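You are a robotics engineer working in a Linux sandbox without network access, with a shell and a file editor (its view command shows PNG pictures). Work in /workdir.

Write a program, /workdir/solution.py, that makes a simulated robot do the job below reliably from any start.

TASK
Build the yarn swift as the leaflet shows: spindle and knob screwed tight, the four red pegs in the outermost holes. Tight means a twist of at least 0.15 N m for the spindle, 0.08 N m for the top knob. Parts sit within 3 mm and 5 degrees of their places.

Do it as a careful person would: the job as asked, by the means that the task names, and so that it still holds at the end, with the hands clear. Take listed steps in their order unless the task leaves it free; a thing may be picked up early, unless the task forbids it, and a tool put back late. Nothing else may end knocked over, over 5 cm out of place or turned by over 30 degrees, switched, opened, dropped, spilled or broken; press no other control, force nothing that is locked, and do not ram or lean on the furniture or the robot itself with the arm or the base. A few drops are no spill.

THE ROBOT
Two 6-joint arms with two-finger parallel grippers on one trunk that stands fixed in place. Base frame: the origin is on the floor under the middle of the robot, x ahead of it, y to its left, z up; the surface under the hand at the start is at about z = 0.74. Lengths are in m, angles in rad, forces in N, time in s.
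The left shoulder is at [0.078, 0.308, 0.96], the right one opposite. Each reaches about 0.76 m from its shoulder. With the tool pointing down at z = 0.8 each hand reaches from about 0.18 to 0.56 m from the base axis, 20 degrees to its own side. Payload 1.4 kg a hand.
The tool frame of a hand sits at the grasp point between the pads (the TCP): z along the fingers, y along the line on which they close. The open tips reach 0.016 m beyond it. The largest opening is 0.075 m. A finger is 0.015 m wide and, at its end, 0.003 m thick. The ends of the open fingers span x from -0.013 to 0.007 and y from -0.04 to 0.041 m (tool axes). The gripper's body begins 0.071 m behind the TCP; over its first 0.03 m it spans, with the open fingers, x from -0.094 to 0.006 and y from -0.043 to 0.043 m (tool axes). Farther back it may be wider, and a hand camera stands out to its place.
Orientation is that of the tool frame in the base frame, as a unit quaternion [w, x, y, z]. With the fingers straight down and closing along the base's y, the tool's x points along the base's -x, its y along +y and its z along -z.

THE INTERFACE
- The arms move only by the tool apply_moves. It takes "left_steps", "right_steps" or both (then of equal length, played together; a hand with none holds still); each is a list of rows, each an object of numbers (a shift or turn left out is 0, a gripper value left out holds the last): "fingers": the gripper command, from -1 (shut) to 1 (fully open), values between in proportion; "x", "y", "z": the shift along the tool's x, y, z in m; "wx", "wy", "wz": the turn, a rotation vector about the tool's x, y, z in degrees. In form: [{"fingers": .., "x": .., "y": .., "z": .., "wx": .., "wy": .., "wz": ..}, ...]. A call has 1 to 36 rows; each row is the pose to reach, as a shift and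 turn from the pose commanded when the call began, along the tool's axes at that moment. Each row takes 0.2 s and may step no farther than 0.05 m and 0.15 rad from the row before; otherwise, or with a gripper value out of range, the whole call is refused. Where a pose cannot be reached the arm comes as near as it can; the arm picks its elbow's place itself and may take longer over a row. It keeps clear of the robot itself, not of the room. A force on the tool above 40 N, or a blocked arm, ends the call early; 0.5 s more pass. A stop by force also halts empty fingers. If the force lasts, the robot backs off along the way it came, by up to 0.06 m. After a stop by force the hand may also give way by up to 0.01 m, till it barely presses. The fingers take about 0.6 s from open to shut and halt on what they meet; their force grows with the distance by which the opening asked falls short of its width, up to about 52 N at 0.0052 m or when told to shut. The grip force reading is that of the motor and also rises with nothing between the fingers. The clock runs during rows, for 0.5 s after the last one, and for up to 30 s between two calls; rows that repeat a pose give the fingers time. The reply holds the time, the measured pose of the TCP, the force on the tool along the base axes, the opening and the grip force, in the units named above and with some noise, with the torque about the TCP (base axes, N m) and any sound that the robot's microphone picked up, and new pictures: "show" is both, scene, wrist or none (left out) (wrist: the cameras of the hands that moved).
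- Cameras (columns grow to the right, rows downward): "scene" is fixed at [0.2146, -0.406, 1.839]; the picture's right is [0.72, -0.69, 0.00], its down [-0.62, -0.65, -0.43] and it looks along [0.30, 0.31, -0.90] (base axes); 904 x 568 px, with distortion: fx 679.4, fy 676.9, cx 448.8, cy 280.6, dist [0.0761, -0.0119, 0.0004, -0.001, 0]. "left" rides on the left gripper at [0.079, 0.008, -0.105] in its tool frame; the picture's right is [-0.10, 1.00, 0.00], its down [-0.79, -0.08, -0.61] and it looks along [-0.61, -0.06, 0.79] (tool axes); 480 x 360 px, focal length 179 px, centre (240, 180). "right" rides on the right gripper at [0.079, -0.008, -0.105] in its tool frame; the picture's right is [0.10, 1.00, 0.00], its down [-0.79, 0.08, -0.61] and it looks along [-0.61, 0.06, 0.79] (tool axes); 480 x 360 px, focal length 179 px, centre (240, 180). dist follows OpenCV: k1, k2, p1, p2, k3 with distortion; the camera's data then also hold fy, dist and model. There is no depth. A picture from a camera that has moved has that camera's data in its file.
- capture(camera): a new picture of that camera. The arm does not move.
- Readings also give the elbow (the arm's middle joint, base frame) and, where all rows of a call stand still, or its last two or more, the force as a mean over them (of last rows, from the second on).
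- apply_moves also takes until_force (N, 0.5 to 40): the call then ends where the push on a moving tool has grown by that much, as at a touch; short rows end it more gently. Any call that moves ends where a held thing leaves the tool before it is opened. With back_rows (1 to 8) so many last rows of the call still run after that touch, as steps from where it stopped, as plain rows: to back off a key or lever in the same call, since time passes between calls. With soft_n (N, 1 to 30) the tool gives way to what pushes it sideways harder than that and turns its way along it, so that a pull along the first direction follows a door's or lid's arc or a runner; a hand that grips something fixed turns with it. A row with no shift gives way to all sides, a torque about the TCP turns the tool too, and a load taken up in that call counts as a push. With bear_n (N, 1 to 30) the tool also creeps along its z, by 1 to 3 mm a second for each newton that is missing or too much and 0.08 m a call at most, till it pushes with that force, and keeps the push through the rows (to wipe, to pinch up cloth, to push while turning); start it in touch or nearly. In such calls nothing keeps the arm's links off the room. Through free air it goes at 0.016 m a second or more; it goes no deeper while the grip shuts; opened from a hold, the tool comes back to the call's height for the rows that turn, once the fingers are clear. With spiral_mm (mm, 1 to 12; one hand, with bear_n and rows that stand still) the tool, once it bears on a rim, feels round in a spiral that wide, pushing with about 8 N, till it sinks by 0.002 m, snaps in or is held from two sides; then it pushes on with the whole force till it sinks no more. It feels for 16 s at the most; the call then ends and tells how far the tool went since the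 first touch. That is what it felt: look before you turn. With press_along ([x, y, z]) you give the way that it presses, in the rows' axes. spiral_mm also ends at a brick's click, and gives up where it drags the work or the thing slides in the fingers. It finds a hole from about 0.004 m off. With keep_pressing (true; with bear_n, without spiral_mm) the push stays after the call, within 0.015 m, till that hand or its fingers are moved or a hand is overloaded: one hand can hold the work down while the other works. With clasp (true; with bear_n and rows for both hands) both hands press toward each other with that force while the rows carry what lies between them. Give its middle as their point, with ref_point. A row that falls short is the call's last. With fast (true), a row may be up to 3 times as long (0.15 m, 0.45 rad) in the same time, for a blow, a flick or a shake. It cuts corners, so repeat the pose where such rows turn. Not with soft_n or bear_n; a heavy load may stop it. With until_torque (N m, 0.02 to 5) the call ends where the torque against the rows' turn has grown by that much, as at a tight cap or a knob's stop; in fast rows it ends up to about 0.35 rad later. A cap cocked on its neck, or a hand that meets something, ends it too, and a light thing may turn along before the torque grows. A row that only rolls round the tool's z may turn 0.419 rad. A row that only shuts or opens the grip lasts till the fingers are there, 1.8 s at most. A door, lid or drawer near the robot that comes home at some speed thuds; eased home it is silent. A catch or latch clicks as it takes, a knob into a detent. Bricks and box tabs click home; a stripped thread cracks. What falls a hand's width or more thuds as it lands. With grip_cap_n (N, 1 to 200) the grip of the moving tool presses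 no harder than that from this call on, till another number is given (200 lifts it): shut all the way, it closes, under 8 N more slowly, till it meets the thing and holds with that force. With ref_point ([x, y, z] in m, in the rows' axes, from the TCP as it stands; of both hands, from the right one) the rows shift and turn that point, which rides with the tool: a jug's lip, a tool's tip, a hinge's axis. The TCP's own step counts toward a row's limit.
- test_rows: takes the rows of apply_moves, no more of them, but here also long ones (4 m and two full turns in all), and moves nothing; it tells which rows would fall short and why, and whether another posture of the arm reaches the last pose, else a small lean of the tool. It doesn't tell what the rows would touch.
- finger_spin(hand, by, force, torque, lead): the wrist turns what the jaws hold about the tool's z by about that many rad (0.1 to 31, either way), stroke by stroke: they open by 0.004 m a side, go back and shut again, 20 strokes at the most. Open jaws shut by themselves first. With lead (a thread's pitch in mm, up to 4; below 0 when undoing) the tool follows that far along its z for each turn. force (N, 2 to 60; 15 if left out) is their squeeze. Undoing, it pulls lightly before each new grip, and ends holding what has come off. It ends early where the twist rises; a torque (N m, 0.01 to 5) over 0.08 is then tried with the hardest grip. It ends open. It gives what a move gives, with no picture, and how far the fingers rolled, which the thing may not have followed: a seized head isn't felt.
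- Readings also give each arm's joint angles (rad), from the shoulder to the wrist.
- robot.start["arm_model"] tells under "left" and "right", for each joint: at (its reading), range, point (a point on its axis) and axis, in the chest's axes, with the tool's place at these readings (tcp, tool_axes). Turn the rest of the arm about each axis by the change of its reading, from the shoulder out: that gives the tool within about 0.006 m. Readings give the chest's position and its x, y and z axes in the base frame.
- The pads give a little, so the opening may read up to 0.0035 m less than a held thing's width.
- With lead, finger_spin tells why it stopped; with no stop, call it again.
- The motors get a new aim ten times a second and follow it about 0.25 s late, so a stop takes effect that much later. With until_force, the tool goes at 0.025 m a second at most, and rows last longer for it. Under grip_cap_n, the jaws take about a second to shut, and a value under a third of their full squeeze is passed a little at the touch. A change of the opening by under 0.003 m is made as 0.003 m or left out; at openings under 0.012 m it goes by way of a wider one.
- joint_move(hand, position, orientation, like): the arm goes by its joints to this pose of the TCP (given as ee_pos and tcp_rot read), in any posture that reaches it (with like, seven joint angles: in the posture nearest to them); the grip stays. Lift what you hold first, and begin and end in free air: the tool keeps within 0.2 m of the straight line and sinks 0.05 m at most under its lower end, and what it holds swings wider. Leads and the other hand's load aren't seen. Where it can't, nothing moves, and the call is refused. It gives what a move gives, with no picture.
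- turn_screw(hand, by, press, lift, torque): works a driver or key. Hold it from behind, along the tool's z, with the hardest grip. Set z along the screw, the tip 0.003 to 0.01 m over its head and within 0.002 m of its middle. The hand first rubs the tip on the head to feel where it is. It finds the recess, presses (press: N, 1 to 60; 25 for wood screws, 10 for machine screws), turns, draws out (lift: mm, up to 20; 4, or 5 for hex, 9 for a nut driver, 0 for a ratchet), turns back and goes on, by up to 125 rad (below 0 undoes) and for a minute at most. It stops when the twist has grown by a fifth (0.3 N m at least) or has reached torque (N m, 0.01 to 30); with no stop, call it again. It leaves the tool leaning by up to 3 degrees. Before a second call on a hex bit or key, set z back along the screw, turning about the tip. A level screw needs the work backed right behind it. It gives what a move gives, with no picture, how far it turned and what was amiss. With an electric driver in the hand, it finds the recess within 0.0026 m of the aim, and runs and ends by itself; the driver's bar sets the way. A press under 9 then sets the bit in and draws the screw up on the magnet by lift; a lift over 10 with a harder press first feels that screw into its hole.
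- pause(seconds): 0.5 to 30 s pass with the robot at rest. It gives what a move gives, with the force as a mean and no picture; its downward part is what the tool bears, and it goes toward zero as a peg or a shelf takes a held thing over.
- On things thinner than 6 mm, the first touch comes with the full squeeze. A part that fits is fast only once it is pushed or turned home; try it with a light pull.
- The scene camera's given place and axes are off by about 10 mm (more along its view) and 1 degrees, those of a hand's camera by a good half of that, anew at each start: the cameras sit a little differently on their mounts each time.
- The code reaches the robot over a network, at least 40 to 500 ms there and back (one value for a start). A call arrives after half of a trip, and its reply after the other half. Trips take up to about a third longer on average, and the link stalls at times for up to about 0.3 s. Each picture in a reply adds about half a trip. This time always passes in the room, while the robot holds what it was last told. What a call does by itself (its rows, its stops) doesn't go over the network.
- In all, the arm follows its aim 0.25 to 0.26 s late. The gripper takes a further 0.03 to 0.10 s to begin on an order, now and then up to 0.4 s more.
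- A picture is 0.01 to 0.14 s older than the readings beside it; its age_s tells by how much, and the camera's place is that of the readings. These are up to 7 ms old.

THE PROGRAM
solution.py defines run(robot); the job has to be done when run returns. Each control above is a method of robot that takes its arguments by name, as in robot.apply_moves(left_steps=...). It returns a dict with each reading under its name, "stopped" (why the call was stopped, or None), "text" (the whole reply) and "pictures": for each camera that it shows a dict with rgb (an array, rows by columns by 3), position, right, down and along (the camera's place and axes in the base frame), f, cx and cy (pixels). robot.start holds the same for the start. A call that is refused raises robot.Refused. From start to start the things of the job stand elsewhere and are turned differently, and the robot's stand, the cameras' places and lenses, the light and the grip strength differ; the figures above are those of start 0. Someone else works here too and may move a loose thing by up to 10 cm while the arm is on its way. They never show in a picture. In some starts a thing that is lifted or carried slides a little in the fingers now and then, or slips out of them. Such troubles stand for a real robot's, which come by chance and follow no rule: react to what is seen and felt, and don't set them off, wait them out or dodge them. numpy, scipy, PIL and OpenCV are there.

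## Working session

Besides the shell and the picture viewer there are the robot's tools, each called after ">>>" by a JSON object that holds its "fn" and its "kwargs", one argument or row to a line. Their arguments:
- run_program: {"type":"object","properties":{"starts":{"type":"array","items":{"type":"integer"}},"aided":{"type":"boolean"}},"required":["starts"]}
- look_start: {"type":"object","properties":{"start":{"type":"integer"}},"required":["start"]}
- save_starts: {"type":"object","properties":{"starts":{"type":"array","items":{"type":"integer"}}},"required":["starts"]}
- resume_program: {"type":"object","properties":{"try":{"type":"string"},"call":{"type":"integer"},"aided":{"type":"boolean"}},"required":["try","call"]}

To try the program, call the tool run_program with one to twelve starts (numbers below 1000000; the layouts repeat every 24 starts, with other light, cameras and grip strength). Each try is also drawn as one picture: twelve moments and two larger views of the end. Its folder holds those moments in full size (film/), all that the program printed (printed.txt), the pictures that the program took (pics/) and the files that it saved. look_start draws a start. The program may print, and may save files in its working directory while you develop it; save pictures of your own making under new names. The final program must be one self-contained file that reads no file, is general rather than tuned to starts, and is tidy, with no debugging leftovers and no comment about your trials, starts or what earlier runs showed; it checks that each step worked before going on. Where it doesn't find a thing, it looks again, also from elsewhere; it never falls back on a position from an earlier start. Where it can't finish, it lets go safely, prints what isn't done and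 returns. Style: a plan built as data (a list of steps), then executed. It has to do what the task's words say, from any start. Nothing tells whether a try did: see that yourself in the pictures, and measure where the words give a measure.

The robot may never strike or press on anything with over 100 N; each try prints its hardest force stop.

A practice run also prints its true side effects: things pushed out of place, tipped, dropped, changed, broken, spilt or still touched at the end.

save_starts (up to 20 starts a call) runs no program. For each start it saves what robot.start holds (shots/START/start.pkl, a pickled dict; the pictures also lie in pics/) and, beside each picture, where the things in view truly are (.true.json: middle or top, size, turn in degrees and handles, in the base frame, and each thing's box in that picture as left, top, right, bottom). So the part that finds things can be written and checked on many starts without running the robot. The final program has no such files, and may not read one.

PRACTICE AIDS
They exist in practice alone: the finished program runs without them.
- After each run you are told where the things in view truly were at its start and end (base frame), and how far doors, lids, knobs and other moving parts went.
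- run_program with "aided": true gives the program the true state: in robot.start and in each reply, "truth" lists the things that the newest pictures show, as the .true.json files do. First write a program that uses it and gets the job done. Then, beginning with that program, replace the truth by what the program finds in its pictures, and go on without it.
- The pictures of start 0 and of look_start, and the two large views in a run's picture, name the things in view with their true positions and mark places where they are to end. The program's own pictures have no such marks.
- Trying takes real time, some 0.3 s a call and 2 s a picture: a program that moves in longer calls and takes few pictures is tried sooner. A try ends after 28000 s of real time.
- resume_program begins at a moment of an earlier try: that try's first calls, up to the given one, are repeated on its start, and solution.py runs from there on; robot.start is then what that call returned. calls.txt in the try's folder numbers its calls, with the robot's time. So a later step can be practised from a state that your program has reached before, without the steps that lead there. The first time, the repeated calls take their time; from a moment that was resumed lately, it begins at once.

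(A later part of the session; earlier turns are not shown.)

```bash
cd /workdir && cat src/d_hands.py src/e_planning.py
```

```text
# ---------------------------------------------------------------------------------------------
# Hands
# ---------------------------------------------------------------------------------------------

WIDEST = 0.075
FRICTION = np.array([4, 11, 7, 5, 5, 5]) * 1e-3     # how far each joint trails its command
STIFFNESS = np.array([80, 80, 80, 10, 10, 10])      # N m for each radian by which it trails
ROW = ("x", "y", "z", "wx", "wy", "wz")


def eased(count):
    """Shares of a way that begins and ends slowly."""
    shares = np.arange(1, count + 1) / count
    return shares * shares * (3 - 2 * shares)


def raised(pose, height):
    return flat(z=height) @ pose


def line(start, end, shares):
    turn = twist(inv(start) @ end)[3:]
    return np.array([frame(start[:3, 3] + share * (end - start)[:3, 3],
                           start[:3, :3] @ cv2.Rodrigues(share * turn)[0]) for share in shares])


class Hand:
    """An arm with its gripper and camera. Poses are true ones, as far as the world estimate knows."""

    def __init__(self, robot, world, side):
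        self.robot, self.world, self.side = robot, world, side
        sign = SIDES[side]
        along = unit(np.array([-0.6084, -0.06 * sign, 0.7913]))
        down = unit(np.cross(along, [-0.0977 * sign, 0.9952, 0]))
        mount = frame((0.0795, 0.0075 * sign, -0.105), np.c_[np.cross(down, along), down, along])
        self.stand = world.add(Node("stand", world.trunk, flat(0.011, 0, -0.004)), spread(10, 5, 4, 0.4, 0.4, 0.1))
        self.tool = world.add(Tool(side, self.stand, self.reading(robot.start)), np.r_[Tool.OFFSETS, Tool.WOBBLE])
        self.camera = world.add(Node("camera", self.tool, mount, CAMERA), spread(6, 6, 6, 0.35, 0.35, 0.35))
        self.fingers = {sign: world.add(Node("finger", self.tool, np.eye(4), FINGERS[sign])) for sign in FINGERS}
        self.aim = self.command = self.tool.angles
        self.friction, self.trim = FRICTION, np.zeros(6)
        self.held = None
        self.read(robot.start)

    @property
    def pose(self):
        return self.tool.world()

    def reading(self, reply):
        w, *xyz = reply[f"{self.side}_tcp_rot"]
        return backward(self.side, frame(reply[f"{self.side}_ee_pos"], Rotation.from_quat([*xyz, w]).as_matrix()))

    def read(self, reply):
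        self.world.move(self.tool, self.reading(reply))
        self.opening = reply[f"{self.side}_gripper_width"]
        self.wrench = np.r_[reply[f"{self.side}_force"], reply[f"{self.side}_wrist_torque"]]
        self.snapshot = reply["pictures"].get(self.side)
        for sign, node in self.fingers.items():
            node.pose = flat(y=sign * self.opening / 2)

    def angles(self, poses):
        """The joint readings at which the tool truly has these poses."""
        return backward(self.side, inv(self.stand.world()) @ poses) - self.tool.offsets()

    def pose_at(self, angles):
        return self.stand.world() @ forward(self.side, angles + self.tool.offsets())[0]

    def cloud(self, opening):
        """Points on the hand in the tool's axes, with the fingers this far apart."""
        fingers = [shape.cloud + (0, sign * opening / 2, 0) for sign, shape in FINGERS.items()]
        return np.vstack([*fingers, PALM.cloud, apply(self.camera.pose, CAMERA.cloud)])

    def reaches(self, poses, opening, spare):
        """Which poses leave the joints so much to spare and keep the hand off the robot's trunk."""
        angles = self.angles(poses)
        fine, cloud = slack(angles) > spare, self.cloud(opening)
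        for index in np.argwhere(fine & (apply(inv(self.stand.world()), poses[..., :3, 3])[..., 0] < 0.34)):
            x, y, z = apply(forward(self.side, angles[tuple(index)])[0], cloud).T
            fine[tuple(index)] = not ((x < 0.17) & (z < 0.87) | (np.hypot(x - 0.06, abs(y) - 0.3) < 0.09) & (z < 1.03)).any()
        return fine

    def bias(self, point, force, torque=(0, 0, 0)):
        """How far the joints must be told beyond where they are to exert a wrench at a point."""
        screws = adjoint(self.stand.world()) @ self.tool.screws
        return np.r_[force, np.cross(point, force) + torque] @ screws / STIFFNESS

    def send(self, commands, opening=None, **options):
        """Plays joint commands as rows, with as many rows between them as the step limits ask for."""
        path = [self.command]
        for command in commands:
            step = twist(inv(forward(self.side, path[-1])[0]) @ forward(self.side, command)[0])
            count = 1 + int(max(np.linalg.norm(step[:3]) / 0.045, np.linalg.norm(step[3:]) / (0.28 if options.get("fast") else 0.14)))
            path += list(np.linspace(path[-1], command, count + 1)[1:])
        path = np.clip(path[1:], LOWEST - [0, 0, 0.08, 0, 0, 0], HIGHEST - 0.003)
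        grip = {} if opening is None else {"fingers": float(np.clip(2 * opening / WIDEST - 1, -1, 1))}
        for chunk in np.array_split(path, 1 + (len(path) - 1) // 36):
            origin = inv(forward(self.side, self.command)[0])
            steps = [twist(origin @ forward(self.side, angles)[0]) / np.repeat([1, DEG], 3) for angles in chunk]
            rows = [dict(zip(ROW, step.tolist()), **grip) for step in steps]
            reply = self.robot.apply_moves(**{f"{self.side}_steps": rows}, **options)
            self.command = chunk[-1]
            self.read(reply)
            if reply["stopped"] or "out of reach" in reply["text"]:
                self.anchor()
                if self.held and "left the tool" in reply["text"]:
                    raise Lost(self.held)
                raise Trouble(f"the {self.side} arm was stopped: {reply['stopped'] or 'out of reach'}")

    def anchor(self):
        """Sets the command to where the arm is, after a stop has left it unknown."""
        self.aim = self.command = np.clip(self.tool.angles, LOWEST + 0.01, HIGHEST - 0.01)
        pose = forward(self.side, self.command)[0]
        orientation = np.roll(Rotation.from_matrix(pose[:3, :3]).as_quat(), 1).tolist()
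        with suppress(self.robot.Refused):
            self.read(self.robot.joint_move(hand=self.side, position=pose[:3, 3].tolist(), orientation=orientation))

    def follow(self, path, bias=None, **options):
        """Goes through joint angles, leading each joint by its friction in the way that it has to go.

        A bias presses on something. Without one the way is free, and what is left over improves the lead.
        """
        if slack(path[-1]) < -0.01:
            raise Trouble(f"the {self.side} arm does not reach far enough")
        at, commands = self.tool.angles, []
        load = self.bias(self.held.world()[:3, 3], self.held.kind.weight * UP) if self.held else 0
        for angles in path:
            way = np.tanh((angles - at) / 0.001)
            commands.append(angles + self.friction * way + self.trim + load + (0 if bias is None else bias))
            at = angles - np.clip(angles - at, -0.001, 0.001)
        self.aim = path[-1]
        self.send(commands + commands[-1:], **options)
        if bias is None:
            miss = np.clip(self.aim - self.tool.angles, -0.01, 0.01)
            self.trim = np.clip(self.trim + 0.5 * miss, -0.02, 0.02)
            self.friction = np.clip(self.friction + 0.3 * miss * way, FRICTION / 2, FRICTION * 2)

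    def glide(self, pose, speed=0.1, **options):
        """Goes straight to a pose."""
        way = twist(inv(self.pose) @ pose)
        count = 2 + int(max(np.linalg.norm(way[:3]) / speed, np.linalg.norm(way[3:]) / (5 * speed)) / 0.2)
        self.follow(self.angles(line(self.pose, pose, eased(count))), **options)

    def land(self, pose, before=(), **options):
        """Comes down on a pose from just above it, where the joints' friction is best known."""
        path = [raised(way, 8 * MM) for way in before] + [raised(pose, height * MM) for height in (6, 8, 8, 6, 3.5, 1.2, 0)]
        self.follow(self.angles(np.array(path)), **options)

    def relax(self):
        """Stops pressing on what the hand touches."""
        self.follow([self.tool.angles], 0)

    def grip(self, opening, **options):
        self.send([self.command] * 2, opening, **options)

    def picture(self):
        data, self.snapshot = self.snapshot, None
        return Picture(data or self.robot.capture(camera=self.side)["pictures"][self.side])

# ---------------------------------------------------------------------------------------------
# Planning
# ---------------------------------------------------------------------------------------------

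LEANS = np.arange(0, 41, 5) * DEG
ROLLS = np.array([0, 5, -5, 10, -10, 15, -15]) * DEG
STROKE_STEP = 7 * DEG


class Terrain:
    """The height of the things on the table, each widened by a margin."""
    CELL, CORNER, SIZE = 0.002, np.array([-0.5, -0.85]), np.array([500, 850])

    def __init__(self, world, margin, without=()):
        solids = KEEP_OUT.solids + [apply(world.trunk.world(), TRUNK.cloud)]
        solids += [apply(node.world(), solid) for node in world.bodies() for solid in node.shape.solids
                   if node.under(world.board) and not any(map(node.under, without))]
        heights = np.full(self.SIZE, -BOARD_THICKNESS, np.float32)
        for solid in sorted(solids, key=lambda points: points[:, 2].max()):
            cv2.fillConvexPoly(heights, cv2.convexHull(self.cells(solid)[:, ::-1].copy()), float(solid[:, 2].max()))
        size = 2 * round(margin / self.CELL) + 1
        self.heights = cv2.dilate(heights, cv2.getStructuringElement(cv2.MORPH_ELLIPSE, (size, size)))

    def cells(self, points):
        return np.clip(np.round((points[..., :2] - self.CORNER) / self.CELL), 0, self.SIZE - 1).astype(np.int32)

    def clearance(self, poses, cloud):
        """How high the lowest point of a cloud is over the terrain, for each of its poses."""
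        points = cloud @ np.swapaxes(poses[..., :3, :3], -1, -2) + poses[..., None, :3, 3]
        cells = self.cells(points)
        return (points[..., 2] - self.heights[cells[..., 0], cells[..., 1]]).min(-1)


def outward(hand, point):
    """The heading from a hand's shoulder to a point."""
    x, y, _ = point - apply(hand.stand.world(), shoulder(hand.side))
    return np.arctan2(y, x)


def leaning_out(hand, pose):
    """The joint angles for a pose, with the tool leaned outward as far as its reach asks for."""
    heading = rz(outward(hand, pose[:3, 3]))
    angles = hand.angles(np.array([frame(pose[:3, 3], heading @ ry(-lean) @ heading.T @ pose[:3, :3])
                                   for lean in np.arange(0, 45, 1.5) * DEG]))
    return angles[np.argmax(np.minimum(slack(angles), 0.035))]


def within_reach(hand, pose):
    return hand.pose_at(leaning_out(hand, pose))


def way_to(hand, goal):
    """Joint angles that lead a hand and its load up, across and down to a pose, as low as is safe."""
    terrain, start, cloud = Terrain(hand.world, 0.012), hand.pose, hand.cloud(max(hand.opening, 0.06))
    if hand.held:
        cloud = np.vstack([hand.cloud(hand.opening), apply(hand.held.pose, hand.held.shape.cloud)])
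    for height in np.arange(min(start[2, 3], goal[2, 3]), 0.32, 0.012):
        tops = [raised(pose, max(height - pose[2, 3], 0)) for pose in (start, goal)]
        up, over = (leaning_out(hand, pose) for pose in tops)
        across = up + np.outer(eased(3 + int(abs(over - up).max() / 0.075)), over - up)
        if terrain.clearance(np.array([hand.pose_at(angles) for angles in [up, *across]]), cloud).min() > 0.012:
            break
    else:
        raise Trouble(f"the {hand.side} hand has no free way")
    rise, fall = ([leaning_out(hand, pose) for pose in line(a, b, eased(3 + int(abs(b - a)[2, 3] / 0.02)))]
                  if abs(b - a)[2, 3] > MM else [] for a, b in ((start, tops[0]), (tops[1], goal)))
    return [*rise, *across, *fall]


def vantages(hand, point, distances, turns):
    """Poses from which a hand's camera sees a point in front of the fingers, the easiest first."""
    sights = [np.array([-np.sin(0.35), 0, np.cos(0.35)]) * distance + hand.camera.pose[:3, 3] for distance in distances]
    axes = [pointing(outward(hand, point) + turn * DEG, lean * DEG) for turn in turns for lean in range(-5, 50, 5)]
    poses = np.array([frame(point - rotation @ sight, rotation) for sight in sights for rotation in axes])
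    free = Terrain(hand.world, 0.012).clearance(poses, hand.cloud(WIDEST)) > 0.02
    return poses[free & hand.reaches(poses, WIDEST, 0.06)]


def side_vantage(hand, busy, point):
    """The pose, clear of the busy hand, from which a hand best sees how far a point is from the busy one's camera."""
    aside = rz(outward(busy, point) + SIDES[hand.side] * np.pi / 2)[:, 0]
    border = max((apply(busy.pose, busy.cloud(busy.opening)) @ aside).max(), point @ aside + 0.05) + 0.04
    depth = unit(point - busy.camera.world()[:3, 3])

    def merit(pose):
        ray = point - apply(pose, hand.camera.pose[:3, 3])
        return np.linalg.norm(np.cross(ray, depth)) / (ray @ ray)

    poses = vantages(hand, point, np.arange(0.2, 0.45, 0.04), (0, 20, -20, 40, -40))
    return max((pose for pose in poses if (apply(pose, hand.cloud(WIDEST)) @ aside).min() > border), key=merit, default=None)


def holding(grip, lean, offset=0, roll=0):
    """The tool's pose in the frame of a part that it holds. A roll lasts only till the fingers close."""
    height = grip.tips + 16 * np.cos(lean) + 6 * np.sin(lean)
    waist = max(grip.waist, grip.tips + 6 * np.sin(lean) + 2)
    pivot = frame(np.array([offset, 0, waist + abs(np.sin(roll)) * grip.opening / MM / 2]) * MM, rx(roll))
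    return pivot @ frame(np.array([-np.tan(lean), 0, 1]) * (height - waist) * MM, pointing(0, lean))


def turns(kind):
    """The turns about its own z that leave a part the same."""
    return np.array([flat(yaw=yaw * DEG) for yaw in range(0, 360, 10 if kind.round else 180)])


class Room:
    """Rates tool poses by how freely a hand stands there and at some height over them."""

    def __init__(self, world, without=()):
        self.tight, self.wide = (Terrain(world, margin, without) for margin in (0.003, 0.009))

    def strain(self, hand, poses, opening, rise):
        fine, cloud = hand.reaches(poses, opening, 0.04), hand.cloud(opening)
        near, strain = poses[fine], np.full(fine.shape, np.inf)
        angles = hand.angles(np.stack([near, raised(near, rise)]))
        spare = slack(angles).min(0)
        strain[fine] = (0.25 * angles[0, :, 5] ** 2 + 0.05 / np.maximum(spare, 0.04)
                        + (self.wide.clearance(near, cloud[cloud[:, 2] < -0.05]) < 0.008)
                        + np.where((spare > 0.04) & (self.tight.clearance(near, cloud) > -2.5 * MM), 0, np.inf))
        return strain


class Holds:
    """For each hand and each way to hold a part at a pose: the easiest tool pose, and how hard that is."""

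    def __init__(self, hands, kind, pose, room, rise, rolls=(0,), only=None):
        ways = list(product(LEANS, kind.grip.offsets))
        holds = np.array([[holding(kind.grip, *way, roll) for roll in rolls] for way in ways])
        awkward = np.add.outer([(lean / (40 * DEG)) ** 2 + (offset / 100) ** 2 + 0.15 * (offset < 0) for lean, offset in ways],
                               np.repeat(np.square(rolls) / (7 * DEG) ** 2, len(turns(kind))))
        if only is not None:
            holds, awkward = only[None, None], 0
        poses = (pose @ turns(kind) @ holds[:, :, None]).reshape(len(holds), -1, 4, 4)
        strains = np.array([awkward + room.strain(hand, poses, kind.grip.opening, rise) for hand in hands])
        self.hands, self.strain = hands, strains.min(2)
        self.poses = poses[np.arange(len(holds)), strains.argmin(2)]


class Carry:
    """The easiest way for one hand to take a part at one place and put it at another."""

    def __init__(self, start, goal):
        strains = start.strain + goal.strain
        best = np.unravel_index(strains.argmin(), strains.shape)
        self.strain, self.hand = strains[best], start.hands[best[0]]
        self.take, self.put = start.poses[best], goal.poses[best]


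def free_places(world, part, near):
    """Poses on the board where a part can lie with room around it, the nearest to a point first."""
    grid = product(np.arange(-0.14, 0.15, 0.04), np.arange(-0.33, 0.34, 0.03), [0] if part.kind.round else [0, np.pi / 2])
    poses = np.array([flat(x, y, 0, yaw) for x, y, yaw in sorted(grid, key=lambda place: np.hypot(*(place[:2] - near[:2])))])
    underside = part.shape.cloud * [1, 1, 0]
    free = Terrain(world, 0.022, [part]).clearance(poses, underside) > -MM
    return [pose for pose in poses[free] if (abs(apply(pose, underside)[:, :2]) < (BOARD_X, BOARD_Y)).all()]


def route(hands, part, goal, hover):
    """The carry that takes a part to its goal, or else to a place where it can be gripped anew; and that place."""
    world, kind = hands[0].world, part.kind
    room, holders = Room(world, [part]), [hand for hand in hands if hand.held is part]
    first, hold = (holders, inv(part.pose)) if holders else (hands, None)
    start = Holds(first, kind, part.world(), room, 0.03, (0,) if kind.round else ROLLS, hold)
    if holders:
        start.strain[:] = 0
    end = Holds(hands, kind, goal, room, hover + 0.015)
    carry, stop = Carry(start, Holds(first, kind, goal, room, hover + 0.015, only=hold)), None
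    strain = carry.strain
    for place in free_places(world, part, goal[:3, 3] * 0.6 + part.world()[:3, 3] * 0.4)[:14] if strain > 4 else ():
        there = Carry(start, Holds(first, kind, place, room, 0.03, only=hold))
        onward = Carry(Holds(hands, kind, place, room, 0.03), end)
        if there.strain + onward.strain < strain:
            carry, stop, strain = there, place, there.strain + onward.strain
    if np.isinf(strain):
        raise Trouble(f"no hand can bring the {part.name} to its place")
    return carry, stop


def longest_stroke(hands, grip, pose, terrain):
    """The hand that can turn a round part at pose the farthest, and its clockwise sweep in the part's frame."""
    best = None, []
    for lean, hand in product(LEANS, hands):
        heading = outward(hand, pose[:3, 3]) - yaw_of(pose)
        holds = np.array([flat(yaw=heading + step * STROKE_STEP) for step in range(14, -15, -1)]) @ holding(grip, lean)
        free = hand.reaches(pose @ holds, grip.opening, 0.04) & (terrain.clearance(pose @ holds, hand.cloud(grip.opening)) > 0)
        for run in np.split(np.arange(len(free)), np.flatnonzero(np.diff(free)) + 1):
            if free[run[0]] and len(run) > len(best[1]) + 1:
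                best = hand, holds[run]
    if best[0] is None:
        raise Trouble("no hand has room to turn")
    return best
```

```bash
cd /workdir && cat src/f_bench.py src/g_skills.py
```

```text
# ---------------------------------------------------------------------------------------------
# Looking and finding
# ---------------------------------------------------------------------------------------------

PEGS = [f"peg {number}" for number in (1, 2, 3, 4)]
ARMS = ("lower arm", "upper arm")
TWINS = {"studded foot": "cross foot", "cross foot": "studded foot", "lower arm": "upper arm", "upper arm": "lower arm"}
SEATS = {"spindle": HOLDERS["spindle holder"][0], "washer": raised(HOLDERS["washer pin"][0], 9 * MM),
         **dict(zip(PEGS, PEG_SEATS))}
LOOKOUTS = np.array([(0.0, 0.0), (0.06, -0.2), (-0.08, 0.0), (0.09, 0.26), (0.07, -0.36), (-0.1, -0.25),
                     (0.13, -0.08), (-0.1, 0.2), (0.12, 0.08), (-0.06, -0.4)])


class Bench:
    """The two hands and the parts, and the ways to find the parts and to keep them in sight."""

    def __init__(self, robot):
        self.world = World()
        self.hands = [Hand(robot, self.world, side) for side in ("right", "left")]
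        kinds = {name: kind for name, kind in KINDS.items() if name != "peg"} | dict.fromkeys(PEGS, KINDS["peg"])
        self.parts = {name: self.world.add(Node(name, self.world.board, np.eye(4), kind=kind), np.zeros(6))
                      for name, kind in kinds.items()}
        for part in self.parts.values():
            part.known = False

    def calibrate(self, hand, picture):
        """Finds out how the camera sits on the hand, from the fingers that it shows."""
        fingers = list(hand.fingers.values())
        self.world.cov, seen = self.world.adjust(picture, hand.camera, fingers, self.world.cov, (24, 12, 5, 3))
        return seen

    def rest(self, part, pose, shift=4, turn=3):
        """Notes that a part stands on the board or in its holder, to within so many mm and degrees."""
        self.world.reset(part, self.world.board, pose, spread(shift, shift, 0.03, 0.02, 0.02, turn))
        part.stray = np.diag(spread(6, 6, 0, 0, 0, 4) ** 2)

    def discover(self, picture, camera, part):
        """Looks for a part all over a picture, first in its holder; tells whether it is there."""
        world, found = self.world, []
        sigmas = spread(5, 5, 1.5, 0.7, 0.7, 0 if part.kind.round else 3)
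        if part.name in SEATS:
            _, seen = world.try_at(picture, camera, part, world.board, SEATS[part.name], sigmas / 3)
            if seen.count >= 30 and seen.share > 0.5:
                world.reset(part, world.board, SEATS[part.name], spread(0.7, 0.7, 0.1, 1.5, 1.5, 0))
                part.stray = None
                return True
            if seen.count < 30 or part.kind.material == STEEL:
                return False
        for guess in world.candidates(picture, camera, part):
            pose, seen = world.try_at(picture, camera, part, world.board, guess, sigmas)
            if seen.share > 0.6 and part.kind.material == PINE:
                shifted = [world.try_at(picture, camera, part, world.board, pose @ flat(x * HOLE_PITCH), sigmas) for x in (-1, 1)]
                pose, seen = max([(pose, seen), *shifted], key=lambda fit: fit[1].share)
            if seen.count >= 25 and seen.share > 0.68 and (part.kind.round or self.is_bar(picture, camera, part, pose, seen)):
                found.append((seen.score, world.lying(*pose[:2, 3], yaw_of(pose))))
        if found:
            self.rest(part, max(found, key=lambda entry: entry[0])[1])
        return bool(found)

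    def is_bar(self, picture, camera, part, pose, seen):
        """Whether enough of a bar shows, and its middle looks like its own rather than its twin's."""
        kind, world = part.kind, self.world
        if seen.share < 0.75 or np.ptp(seen.along) < 0.7 * kind.length * MM:
            return False
        own, other = (world.try_at(picture, camera, part, world.board, pose, spread(0.3, 0.3, 0.3, 0.1, 0.1, 0.1), shape)[1]
                      .within((kind.width / 2 + 4) * MM) for shape in (kind.shape, KINDS[TWINS[part.name]].shape))
        return own.count >= 15 and own.share > other.share + 0.2

    def look(self, hand, *focus):
        """Corrects the estimate with a new picture from a hand; returns how the first focus was seen."""
        self.picture = hand.picture()
        self.sightings = self.world.observe(self.picture, hand.camera, focus)
        return self.sightings[focus[0]] if focus else None

    def other(self, hand):
        return self.hands[1 - self.hands.index(hand)]

    def park(self, hand):
        pose = frame((0.26, 0.46 * SIDES[hand.side], 0.97), pointing(0.6 * SIDES[hand.side], 0.1))
        angles = backward(hand.side, pose)
        if abs(angles - hand.tool.angles).max() > 0.05:
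            hand.follow(way_to(hand, hand.pose_at(angles)))

    def travel(self, hand, pose, opening=None):
        """Takes a hand over everything to a pose, with the other hand out of its way."""
        self.park(self.other(hand))
        hand.follow(way_to(hand, pose), opening=opening, show="wrist")

    def view(self, hand, point, distance=0.3, turn=0):
        """Moves a hand so that its camera sees a point well; returns False where it cannot."""
        poses = vantages(hand, point, [distance], (turn, 0, 35, -35))
        if len(poses):
            self.travel(hand, poses[0], None if hand.held else WIDEST)
        return len(poses) > 0

    def search(self, hand):
        """Looks for all the parts that are not known yet in a new picture."""
        self.look(hand)
        found = [part for part in self.parts.values() if not part.known and self.discover(self.picture, hand.camera, part)]
        for part in found:
            self.world.cov, _ = self.world.adjust(self.picture, hand.camera, [part], self.world.cov, (3,))

    def survey(self):
        """Finds out how the cameras sit and where the board is, and then finds all the parts."""
        for hand in self.hands:
            picture = hand.picture()
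            self.calibrate(hand, picture)
            if hand is self.hands[0]:
                self.world.register(picture, hand.camera)
        for hand in self.hands:
            sign = SIDES[hand.side]
            self.view(hand, np.array([0, 0.29 * sign, 0]), 0.33)
            self.world.register(hand.picture(), hand.camera)
            self.search(hand)
            for spot, turn in (((0.06, 0.2 * sign, 0), 35), ((-0.04, 0.04 * sign, 0), -35)):
                if self.view(hand, np.array(spot), 0.26, turn * sign):
                    self.search(hand)
        self.find()

    def find(self, near=None):
        """Looks over the board from one place after another till all the parts are known."""
        spots = sorted(LOOKOUTS, key=lambda spot: np.hypot(*(spot - near[:2]))) if near is not None else LOOKOUTS
        for spot in spots:
            if all(part.known for part in self.parts.values()):
                return
            hand = self.hands[int(apply(inv(self.world.trunk.world()), np.r_[spot, 0])[1] > 0)]
            if self.view(hand, np.r_[spot, 0], 0.26):
                self.search(hand)
        missing = [name for name, part in self.parts.items() if not part.known]
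        if missing:
            raise Trouble("not found: " + ", ".join(missing))

# ---------------------------------------------------------------------------------------------
# Handling
# ---------------------------------------------------------------------------------------------

DESCENT, PECK = (-2, -5, -8, -10), (2, 3.5, 3.5, 2, 0, -2, -4, -6)    # heights in mm over where a part has got to


@dataclass(frozen=True)
class Joint:
    """Where a part belongs."""
    part: Node
    base: Node
    seat: np.ndarray        # its pose in the base's frame
    hover: float            # the height over the seat at which it is lined up
    near: float = 1.5 * MM  # the height over the seat under which it counts as on

    def goal(self):
        """The seat, turned about its z as near to the part's present heading as the part's shape allows."""
        return turned_like(self.base.world() @ self.seat, self.part)

    def misfit(self):
        return twist(inv(self.goal()) @ self.part.world())

    def aside(self):
        """How far the part is beside its seat, in the board's axes."""
        return (self.part.world() - self.goal())[:3, 3] * [1, 1, 0]

    def over(self, height, shift=0):
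        """The tool's pose that holds the part at some height over the seat."""
        return frame(height * UP + shift) @ self.goal() @ inv(self.part.pose)


def turned_like(goal, part):
    turn = yaw_of(inv(goal) @ part.world())
    return goal @ flat(yaw=turn if part.kind.round else turn - wrap(turn, np.pi))


def pinch(part):
    """The middle of the grip on a held part, in the part's frame, with its y along the fingers' closing line."""
    across = part.pose[1, :3]
    heading = np.arctan2(-across[0], across[1])
    if part.kind.round:
        return flat(z=part.kind.grip.waist * MM, yaw=heading)
    return flat(inv(part.pose)[0, 3], 0, part.kind.grip.waist * MM, heading - wrap(heading, np.pi))


def squared(part):
    """The pose in the tool that a part takes when the fingers close on it."""
    middle = part.pose @ pinch(part)
    turn = cv2.Rodrigues(np.cross(middle[:3, 1], (0, 1, 0)))[0]
    return frame(middle[:3, 3] * [1, 0, 1], turn @ middle[:3, :3]) @ inv(pinch(part))


class Handling(Bench):
    """Takes parts, carries them and sets them down."""

    def sight(self, hand, part, *others):
        """Looks at a part and at what it goes with, which have to be about where they are expected."""
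        self.look(hand, *others, part)
        for node in (part, *others):
            if node.kind and self.sightings[node].missing(node.kind):
                raise Lost(node)

    def reach(self, hand, part, hold, grip):
        """Brings the open fingers round a part from above, to the pose hold in its frame."""
        top = part.shape.cloud[:, 2].max() - grip.tips * MM
        self.travel(hand, raised(part.world() @ hold, top + 0.05), grip.opening)
        self.sight(hand, part)
        hand.glide(within_reach(hand, raised(part.world() @ hold, top + 0.008)), 0.06, show="wrist")
        self.sight(hand, part)
        hand.glide(part.world() @ hold, 0.06, show="wrist")
        self.sight(hand, part)

    def shut(self, hand, part, hold, grip):
        """Corrects the pose of the fingers round a part and closes them on it."""
        for _ in range(3):
            miss = (hand.pose - part.world() @ hold)[:3, 3]
            if np.hypot(*miss[:2]) < 2 * MM and abs(miss[2]) < np.clip(grip.tips, 1.2, 2.2) * MM:
                break
            hand.land(part.world() @ hold)
        hand.grip(0)
        if not grip.fits(hand.opening):
            raise Trouble(f"the fingers did not close on the {part.name}")

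    def take(self, hand, part, pose):
        """Grips a part, which centres it between the fingers, and lifts it a little."""
        world, hold = self.world, inv(part.world()) @ pose
        self.reach(hand, part, hold, part.kind.grip)
        self.shut(hand, part, hold, part.kind.grip)
        world.reparent(part, hand.tool)
        part.pose = squared(part)
        axes = adjoint(pinch(part))
        hand.held, part.stray = part, axes @ np.diag(spread(1.2, 0, 5, 0, 8, 0) ** 2) @ axes.T
        world.cov = world.widened(world.cov, part, axes @ np.diag(spread(0.4, 0.7, 0.7, 1, 1, 1) ** 2) @ axes.T)
        hand.glide(raised(hand.pose, 0.025), 0.06, show="wrist")
        self.sight(hand, part)
        part.steady = part.kind.round

    def witness(self, hand, joint):
        """Measures the held part anew with both cameras, as one alone hardly tells how far away it is."""
        part, other = joint.part, self.other(hand)
        pose = side_vantage(other, hand, part.world()[:3, 3])
        if pose is None:
            return
        if np.linalg.norm((pose - other.pose)[:3, 3]) > 0.05:
            other.follow(way_to(other, pose), opening=WIDEST, show="wrist")
        self.world.cov, part.steady = self.world.widened(self.world.cov, part, part.stray / 4), False
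        self.look(other, joint.base, part)
        self.sight(hand, part, joint.base)
        part.steady = part.kind.round
        TRACE("witness", joint.misfit())

    def poise(self, hand, joint, height):
        """Brings the held part to rest at some height over its seat."""
        for _ in range(4):
            hand.glide(joint.over(height), 0.06, show="wrist")
            self.sight(hand, joint.part, joint.base)
            if np.linalg.norm(joint.aside()) < 2 * MM and np.linalg.norm(joint.misfit()[3:]) < DEG:
                break

    def sink(self, hand, joint):
        """Lowers the held part onto its seat. Wherever it catches, it is lifted a little and set down anew."""
        drift, stalls = np.zeros(3), 0

        def gap():
            """How far the part, or else the fingertips, can still go down."""
            return min(joint.misfit()[2], apply(inv(joint.goal()) @ hand.pose, hand.cloud(hand.opening))[:, 2].min() - MM)

        self.poise(hand, joint, joint.hover)
        for _ in range(100):
            if gap() < joint.near:
                return
            if stalls > 30:
                break
            height = joint.misfit()[2]
            heights = np.maximum(height + np.array(PECK if stalls else DESCENT) * MM, -6 * MM)
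            probe = rz(2.4 * stalls)[0] * 0.4 * MM * np.sqrt(np.clip(stalls - 2, 0, 14))
            hand.follow(hand.angles(np.array([joint.over(z, probe - drift) for z in heights])), 0)
            stalls = 0 if abs(joint.misfit()[2] - height) > 2.5 * MM else stalls + 1
            if stalls % 12 == 7:
                self.witness(hand, joint)
            elif stalls % 3 == 1 or gap() < joint.near:
                self.sight(hand, joint.part, joint.base)
            if stalls:
                drift = np.clip(drift + max(1 / (stalls + 1), 0.2) * (joint.aside() - probe), -3 * MM, 3 * MM)
            TRACE("%.1f(%.1f,%.1f)" % (gap() * 1e3, *joint.aside()[:2] * 1e3))
        raise Trouble(f"the {joint.part.name} does not go home")

    def plunge(self, hand, joint):
        """Lines the held peg up with its hole and pushes it in.

        The arm dips under the peg either way, but the peg gets deep under its seat only if it is in the hole.
        """
        for attempt in range(18):
            if attempt % 3 == 0:
                self.witness(hand, joint)
                self.poise(hand, joint, joint.hover + 3 * MM)
            for _ in range(6):
                hand.land(joint.over(joint.hover))
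                TRACE("(%.1f,%.1f,%.1f)" % tuple(joint.misfit()[:3] * 1e3))
                if np.linalg.norm(joint.aside()) < 0.6 * MM:
                    break
            height, depth = joint.misfit()[2], -4 * MM
            for _ in range(4):
                hand.follow(hand.angles(np.array([joint.over(z) for z in np.arange(depth, height, 2.5 * MM)[::-1]])), 0)
                height, before = joint.misfit()[2], height
                TRACE("plunge %.1f %.1fN" % (height * 1e3, hand.wrench[2]))
                if height < -6.5 * MM:
                    hand.glide(joint.over(0), 0.03)
                    return
                if before - height < 2 * MM:
                    break
                depth = height - 8 * MM
            hand.glide(joint.over(joint.hover + 5 * MM), 0.06, show="wrist")
            self.world.loosen(self.parts["lower arm"], spread(0.3, 0.3, 0, 0.1, 0.1, 1))
            self.sight(hand, joint.part, joint.base)
        raise Trouble(f"the {joint.part.name} does not go home")

    def release(self, hand, base):
        """Takes the strain off the held part, leaves it on base and backs off to where the fingers are over it."""
        part = hand.held
        hand.relax()
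        self.world.reparent(part, base)
        hand.held = None
        self.withdraw(hand, part, part.kind.grip)

    def withdraw(self, hand, part, grip):
        hand.grip(grip.opening)
        top = part.shape.cloud[:, 2].max() - grip.tips * MM
        hand.glide(within_reach(hand, raised(hand.pose, top + 0.015)), 0.06, show="wrist")

    def seated(self, hand, joint):
        """Checks that a part is on its seat; if so, it is taken to be there from now on."""
        part, base, world = joint.part, joint.base, self.world
        goal, tilt = inv(base.world()) @ joint.goal(), 4 if part.kind.material == BRASS else 1
        world.reset(part, base, raised(goal, joint.near / 2), spread(0.6, 0.6, 2.5, tilt, tilt, 2))
        part.stray = np.diag(spread(2, 2, 4, 1, 1, 3) ** 2)
        self.sight(hand, part, base)
        miss = joint.misfit()
        TRACE("left", miss, self.sightings[part].count, round(self.sightings[part].share, 2))
        if np.hypot(*miss[:2]) > 2.5 * MM or miss[2] > joint.near + 0.7 * MM:
            return False
        height = miss[2] if joint.near > 3 * MM else 0
        world.reset(part, base, goal @ flat(z=height, yaw=miss[5]), spread(0.3, 0.3, 0.1 + 100 * abs(height), 0.1, 0.1, 1))
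        part.stray = np.diag(spread(0, 0, 0, 0, 0, 8) ** 2) if part.name == "lower arm" else None
        part.play = None if part.kind.round else spread(0.05, 0.05, 0, 0.02, 0.02, 0.4)
        return True

    def place(self, hand, put, joint):
        """Carries the held part to its seat, where the tool has the pose put, and leaves it there."""
        part, base = joint.part, joint.base
        self.travel(hand, raised(put, joint.hover + 0.012))
        self.sight(hand, part, base)
        (self.plunge if part.name in PEGS and base.kind else self.sink)(hand, joint)
        self.release(hand, base)
        if not self.seated(hand, joint):
            raise Trouble(f"the {part.name} does not sit right")

    def bring(self, joint):
        """Takes a part to its seat, by way of a free place on the board if it needs another grip."""
        part = joint.part
        for _ in range(4):
            carry, stop = route(self.hands, part, joint.base.world() @ joint.seat, joint.hover)
            TRACE("carry", carry.hand.side, round(carry.strain, 2), stop is not None and stop[:2, 3] * 1e3)
            if carry.hand.held is not part:
                self.take(carry.hand, part, carry.take)
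            if stop is None:
                self.place(carry.hand, carry.put, joint)
                return
            self.place(carry.hand, carry.put, Joint(part, self.world.board, stop, 0.008))
            self.rest(part, part.world(), 1, 1)
        raise Trouble(f"no hand can bring the {part.name} to its place")

    def recover(self, trouble):
        """Gets the hands clear after some trouble, and finds again what has been lost."""
        lost = [trouble.part] if isinstance(trouble, Lost) else []
        for hand in self.hands:
            if hand.held and (hand.held in lost or not hand.held.kind.grip.fits(hand.opening)):
                lost.append(hand.held)
                self.world.reparent(hand.held, self.world.board)
                hand.held = None
            if not hand.held:
                hand.grip(min(hand.opening + PLAY, WIDEST))
            if hand.pose[2, 3] < 0.17:
                hand.glide(within_reach(hand, raised(hand.pose, 0.06)), 0.06)
        for part in lost:
            part.known = False
        self.find(lost[0].world()[:2, 3] if lost else None)
```

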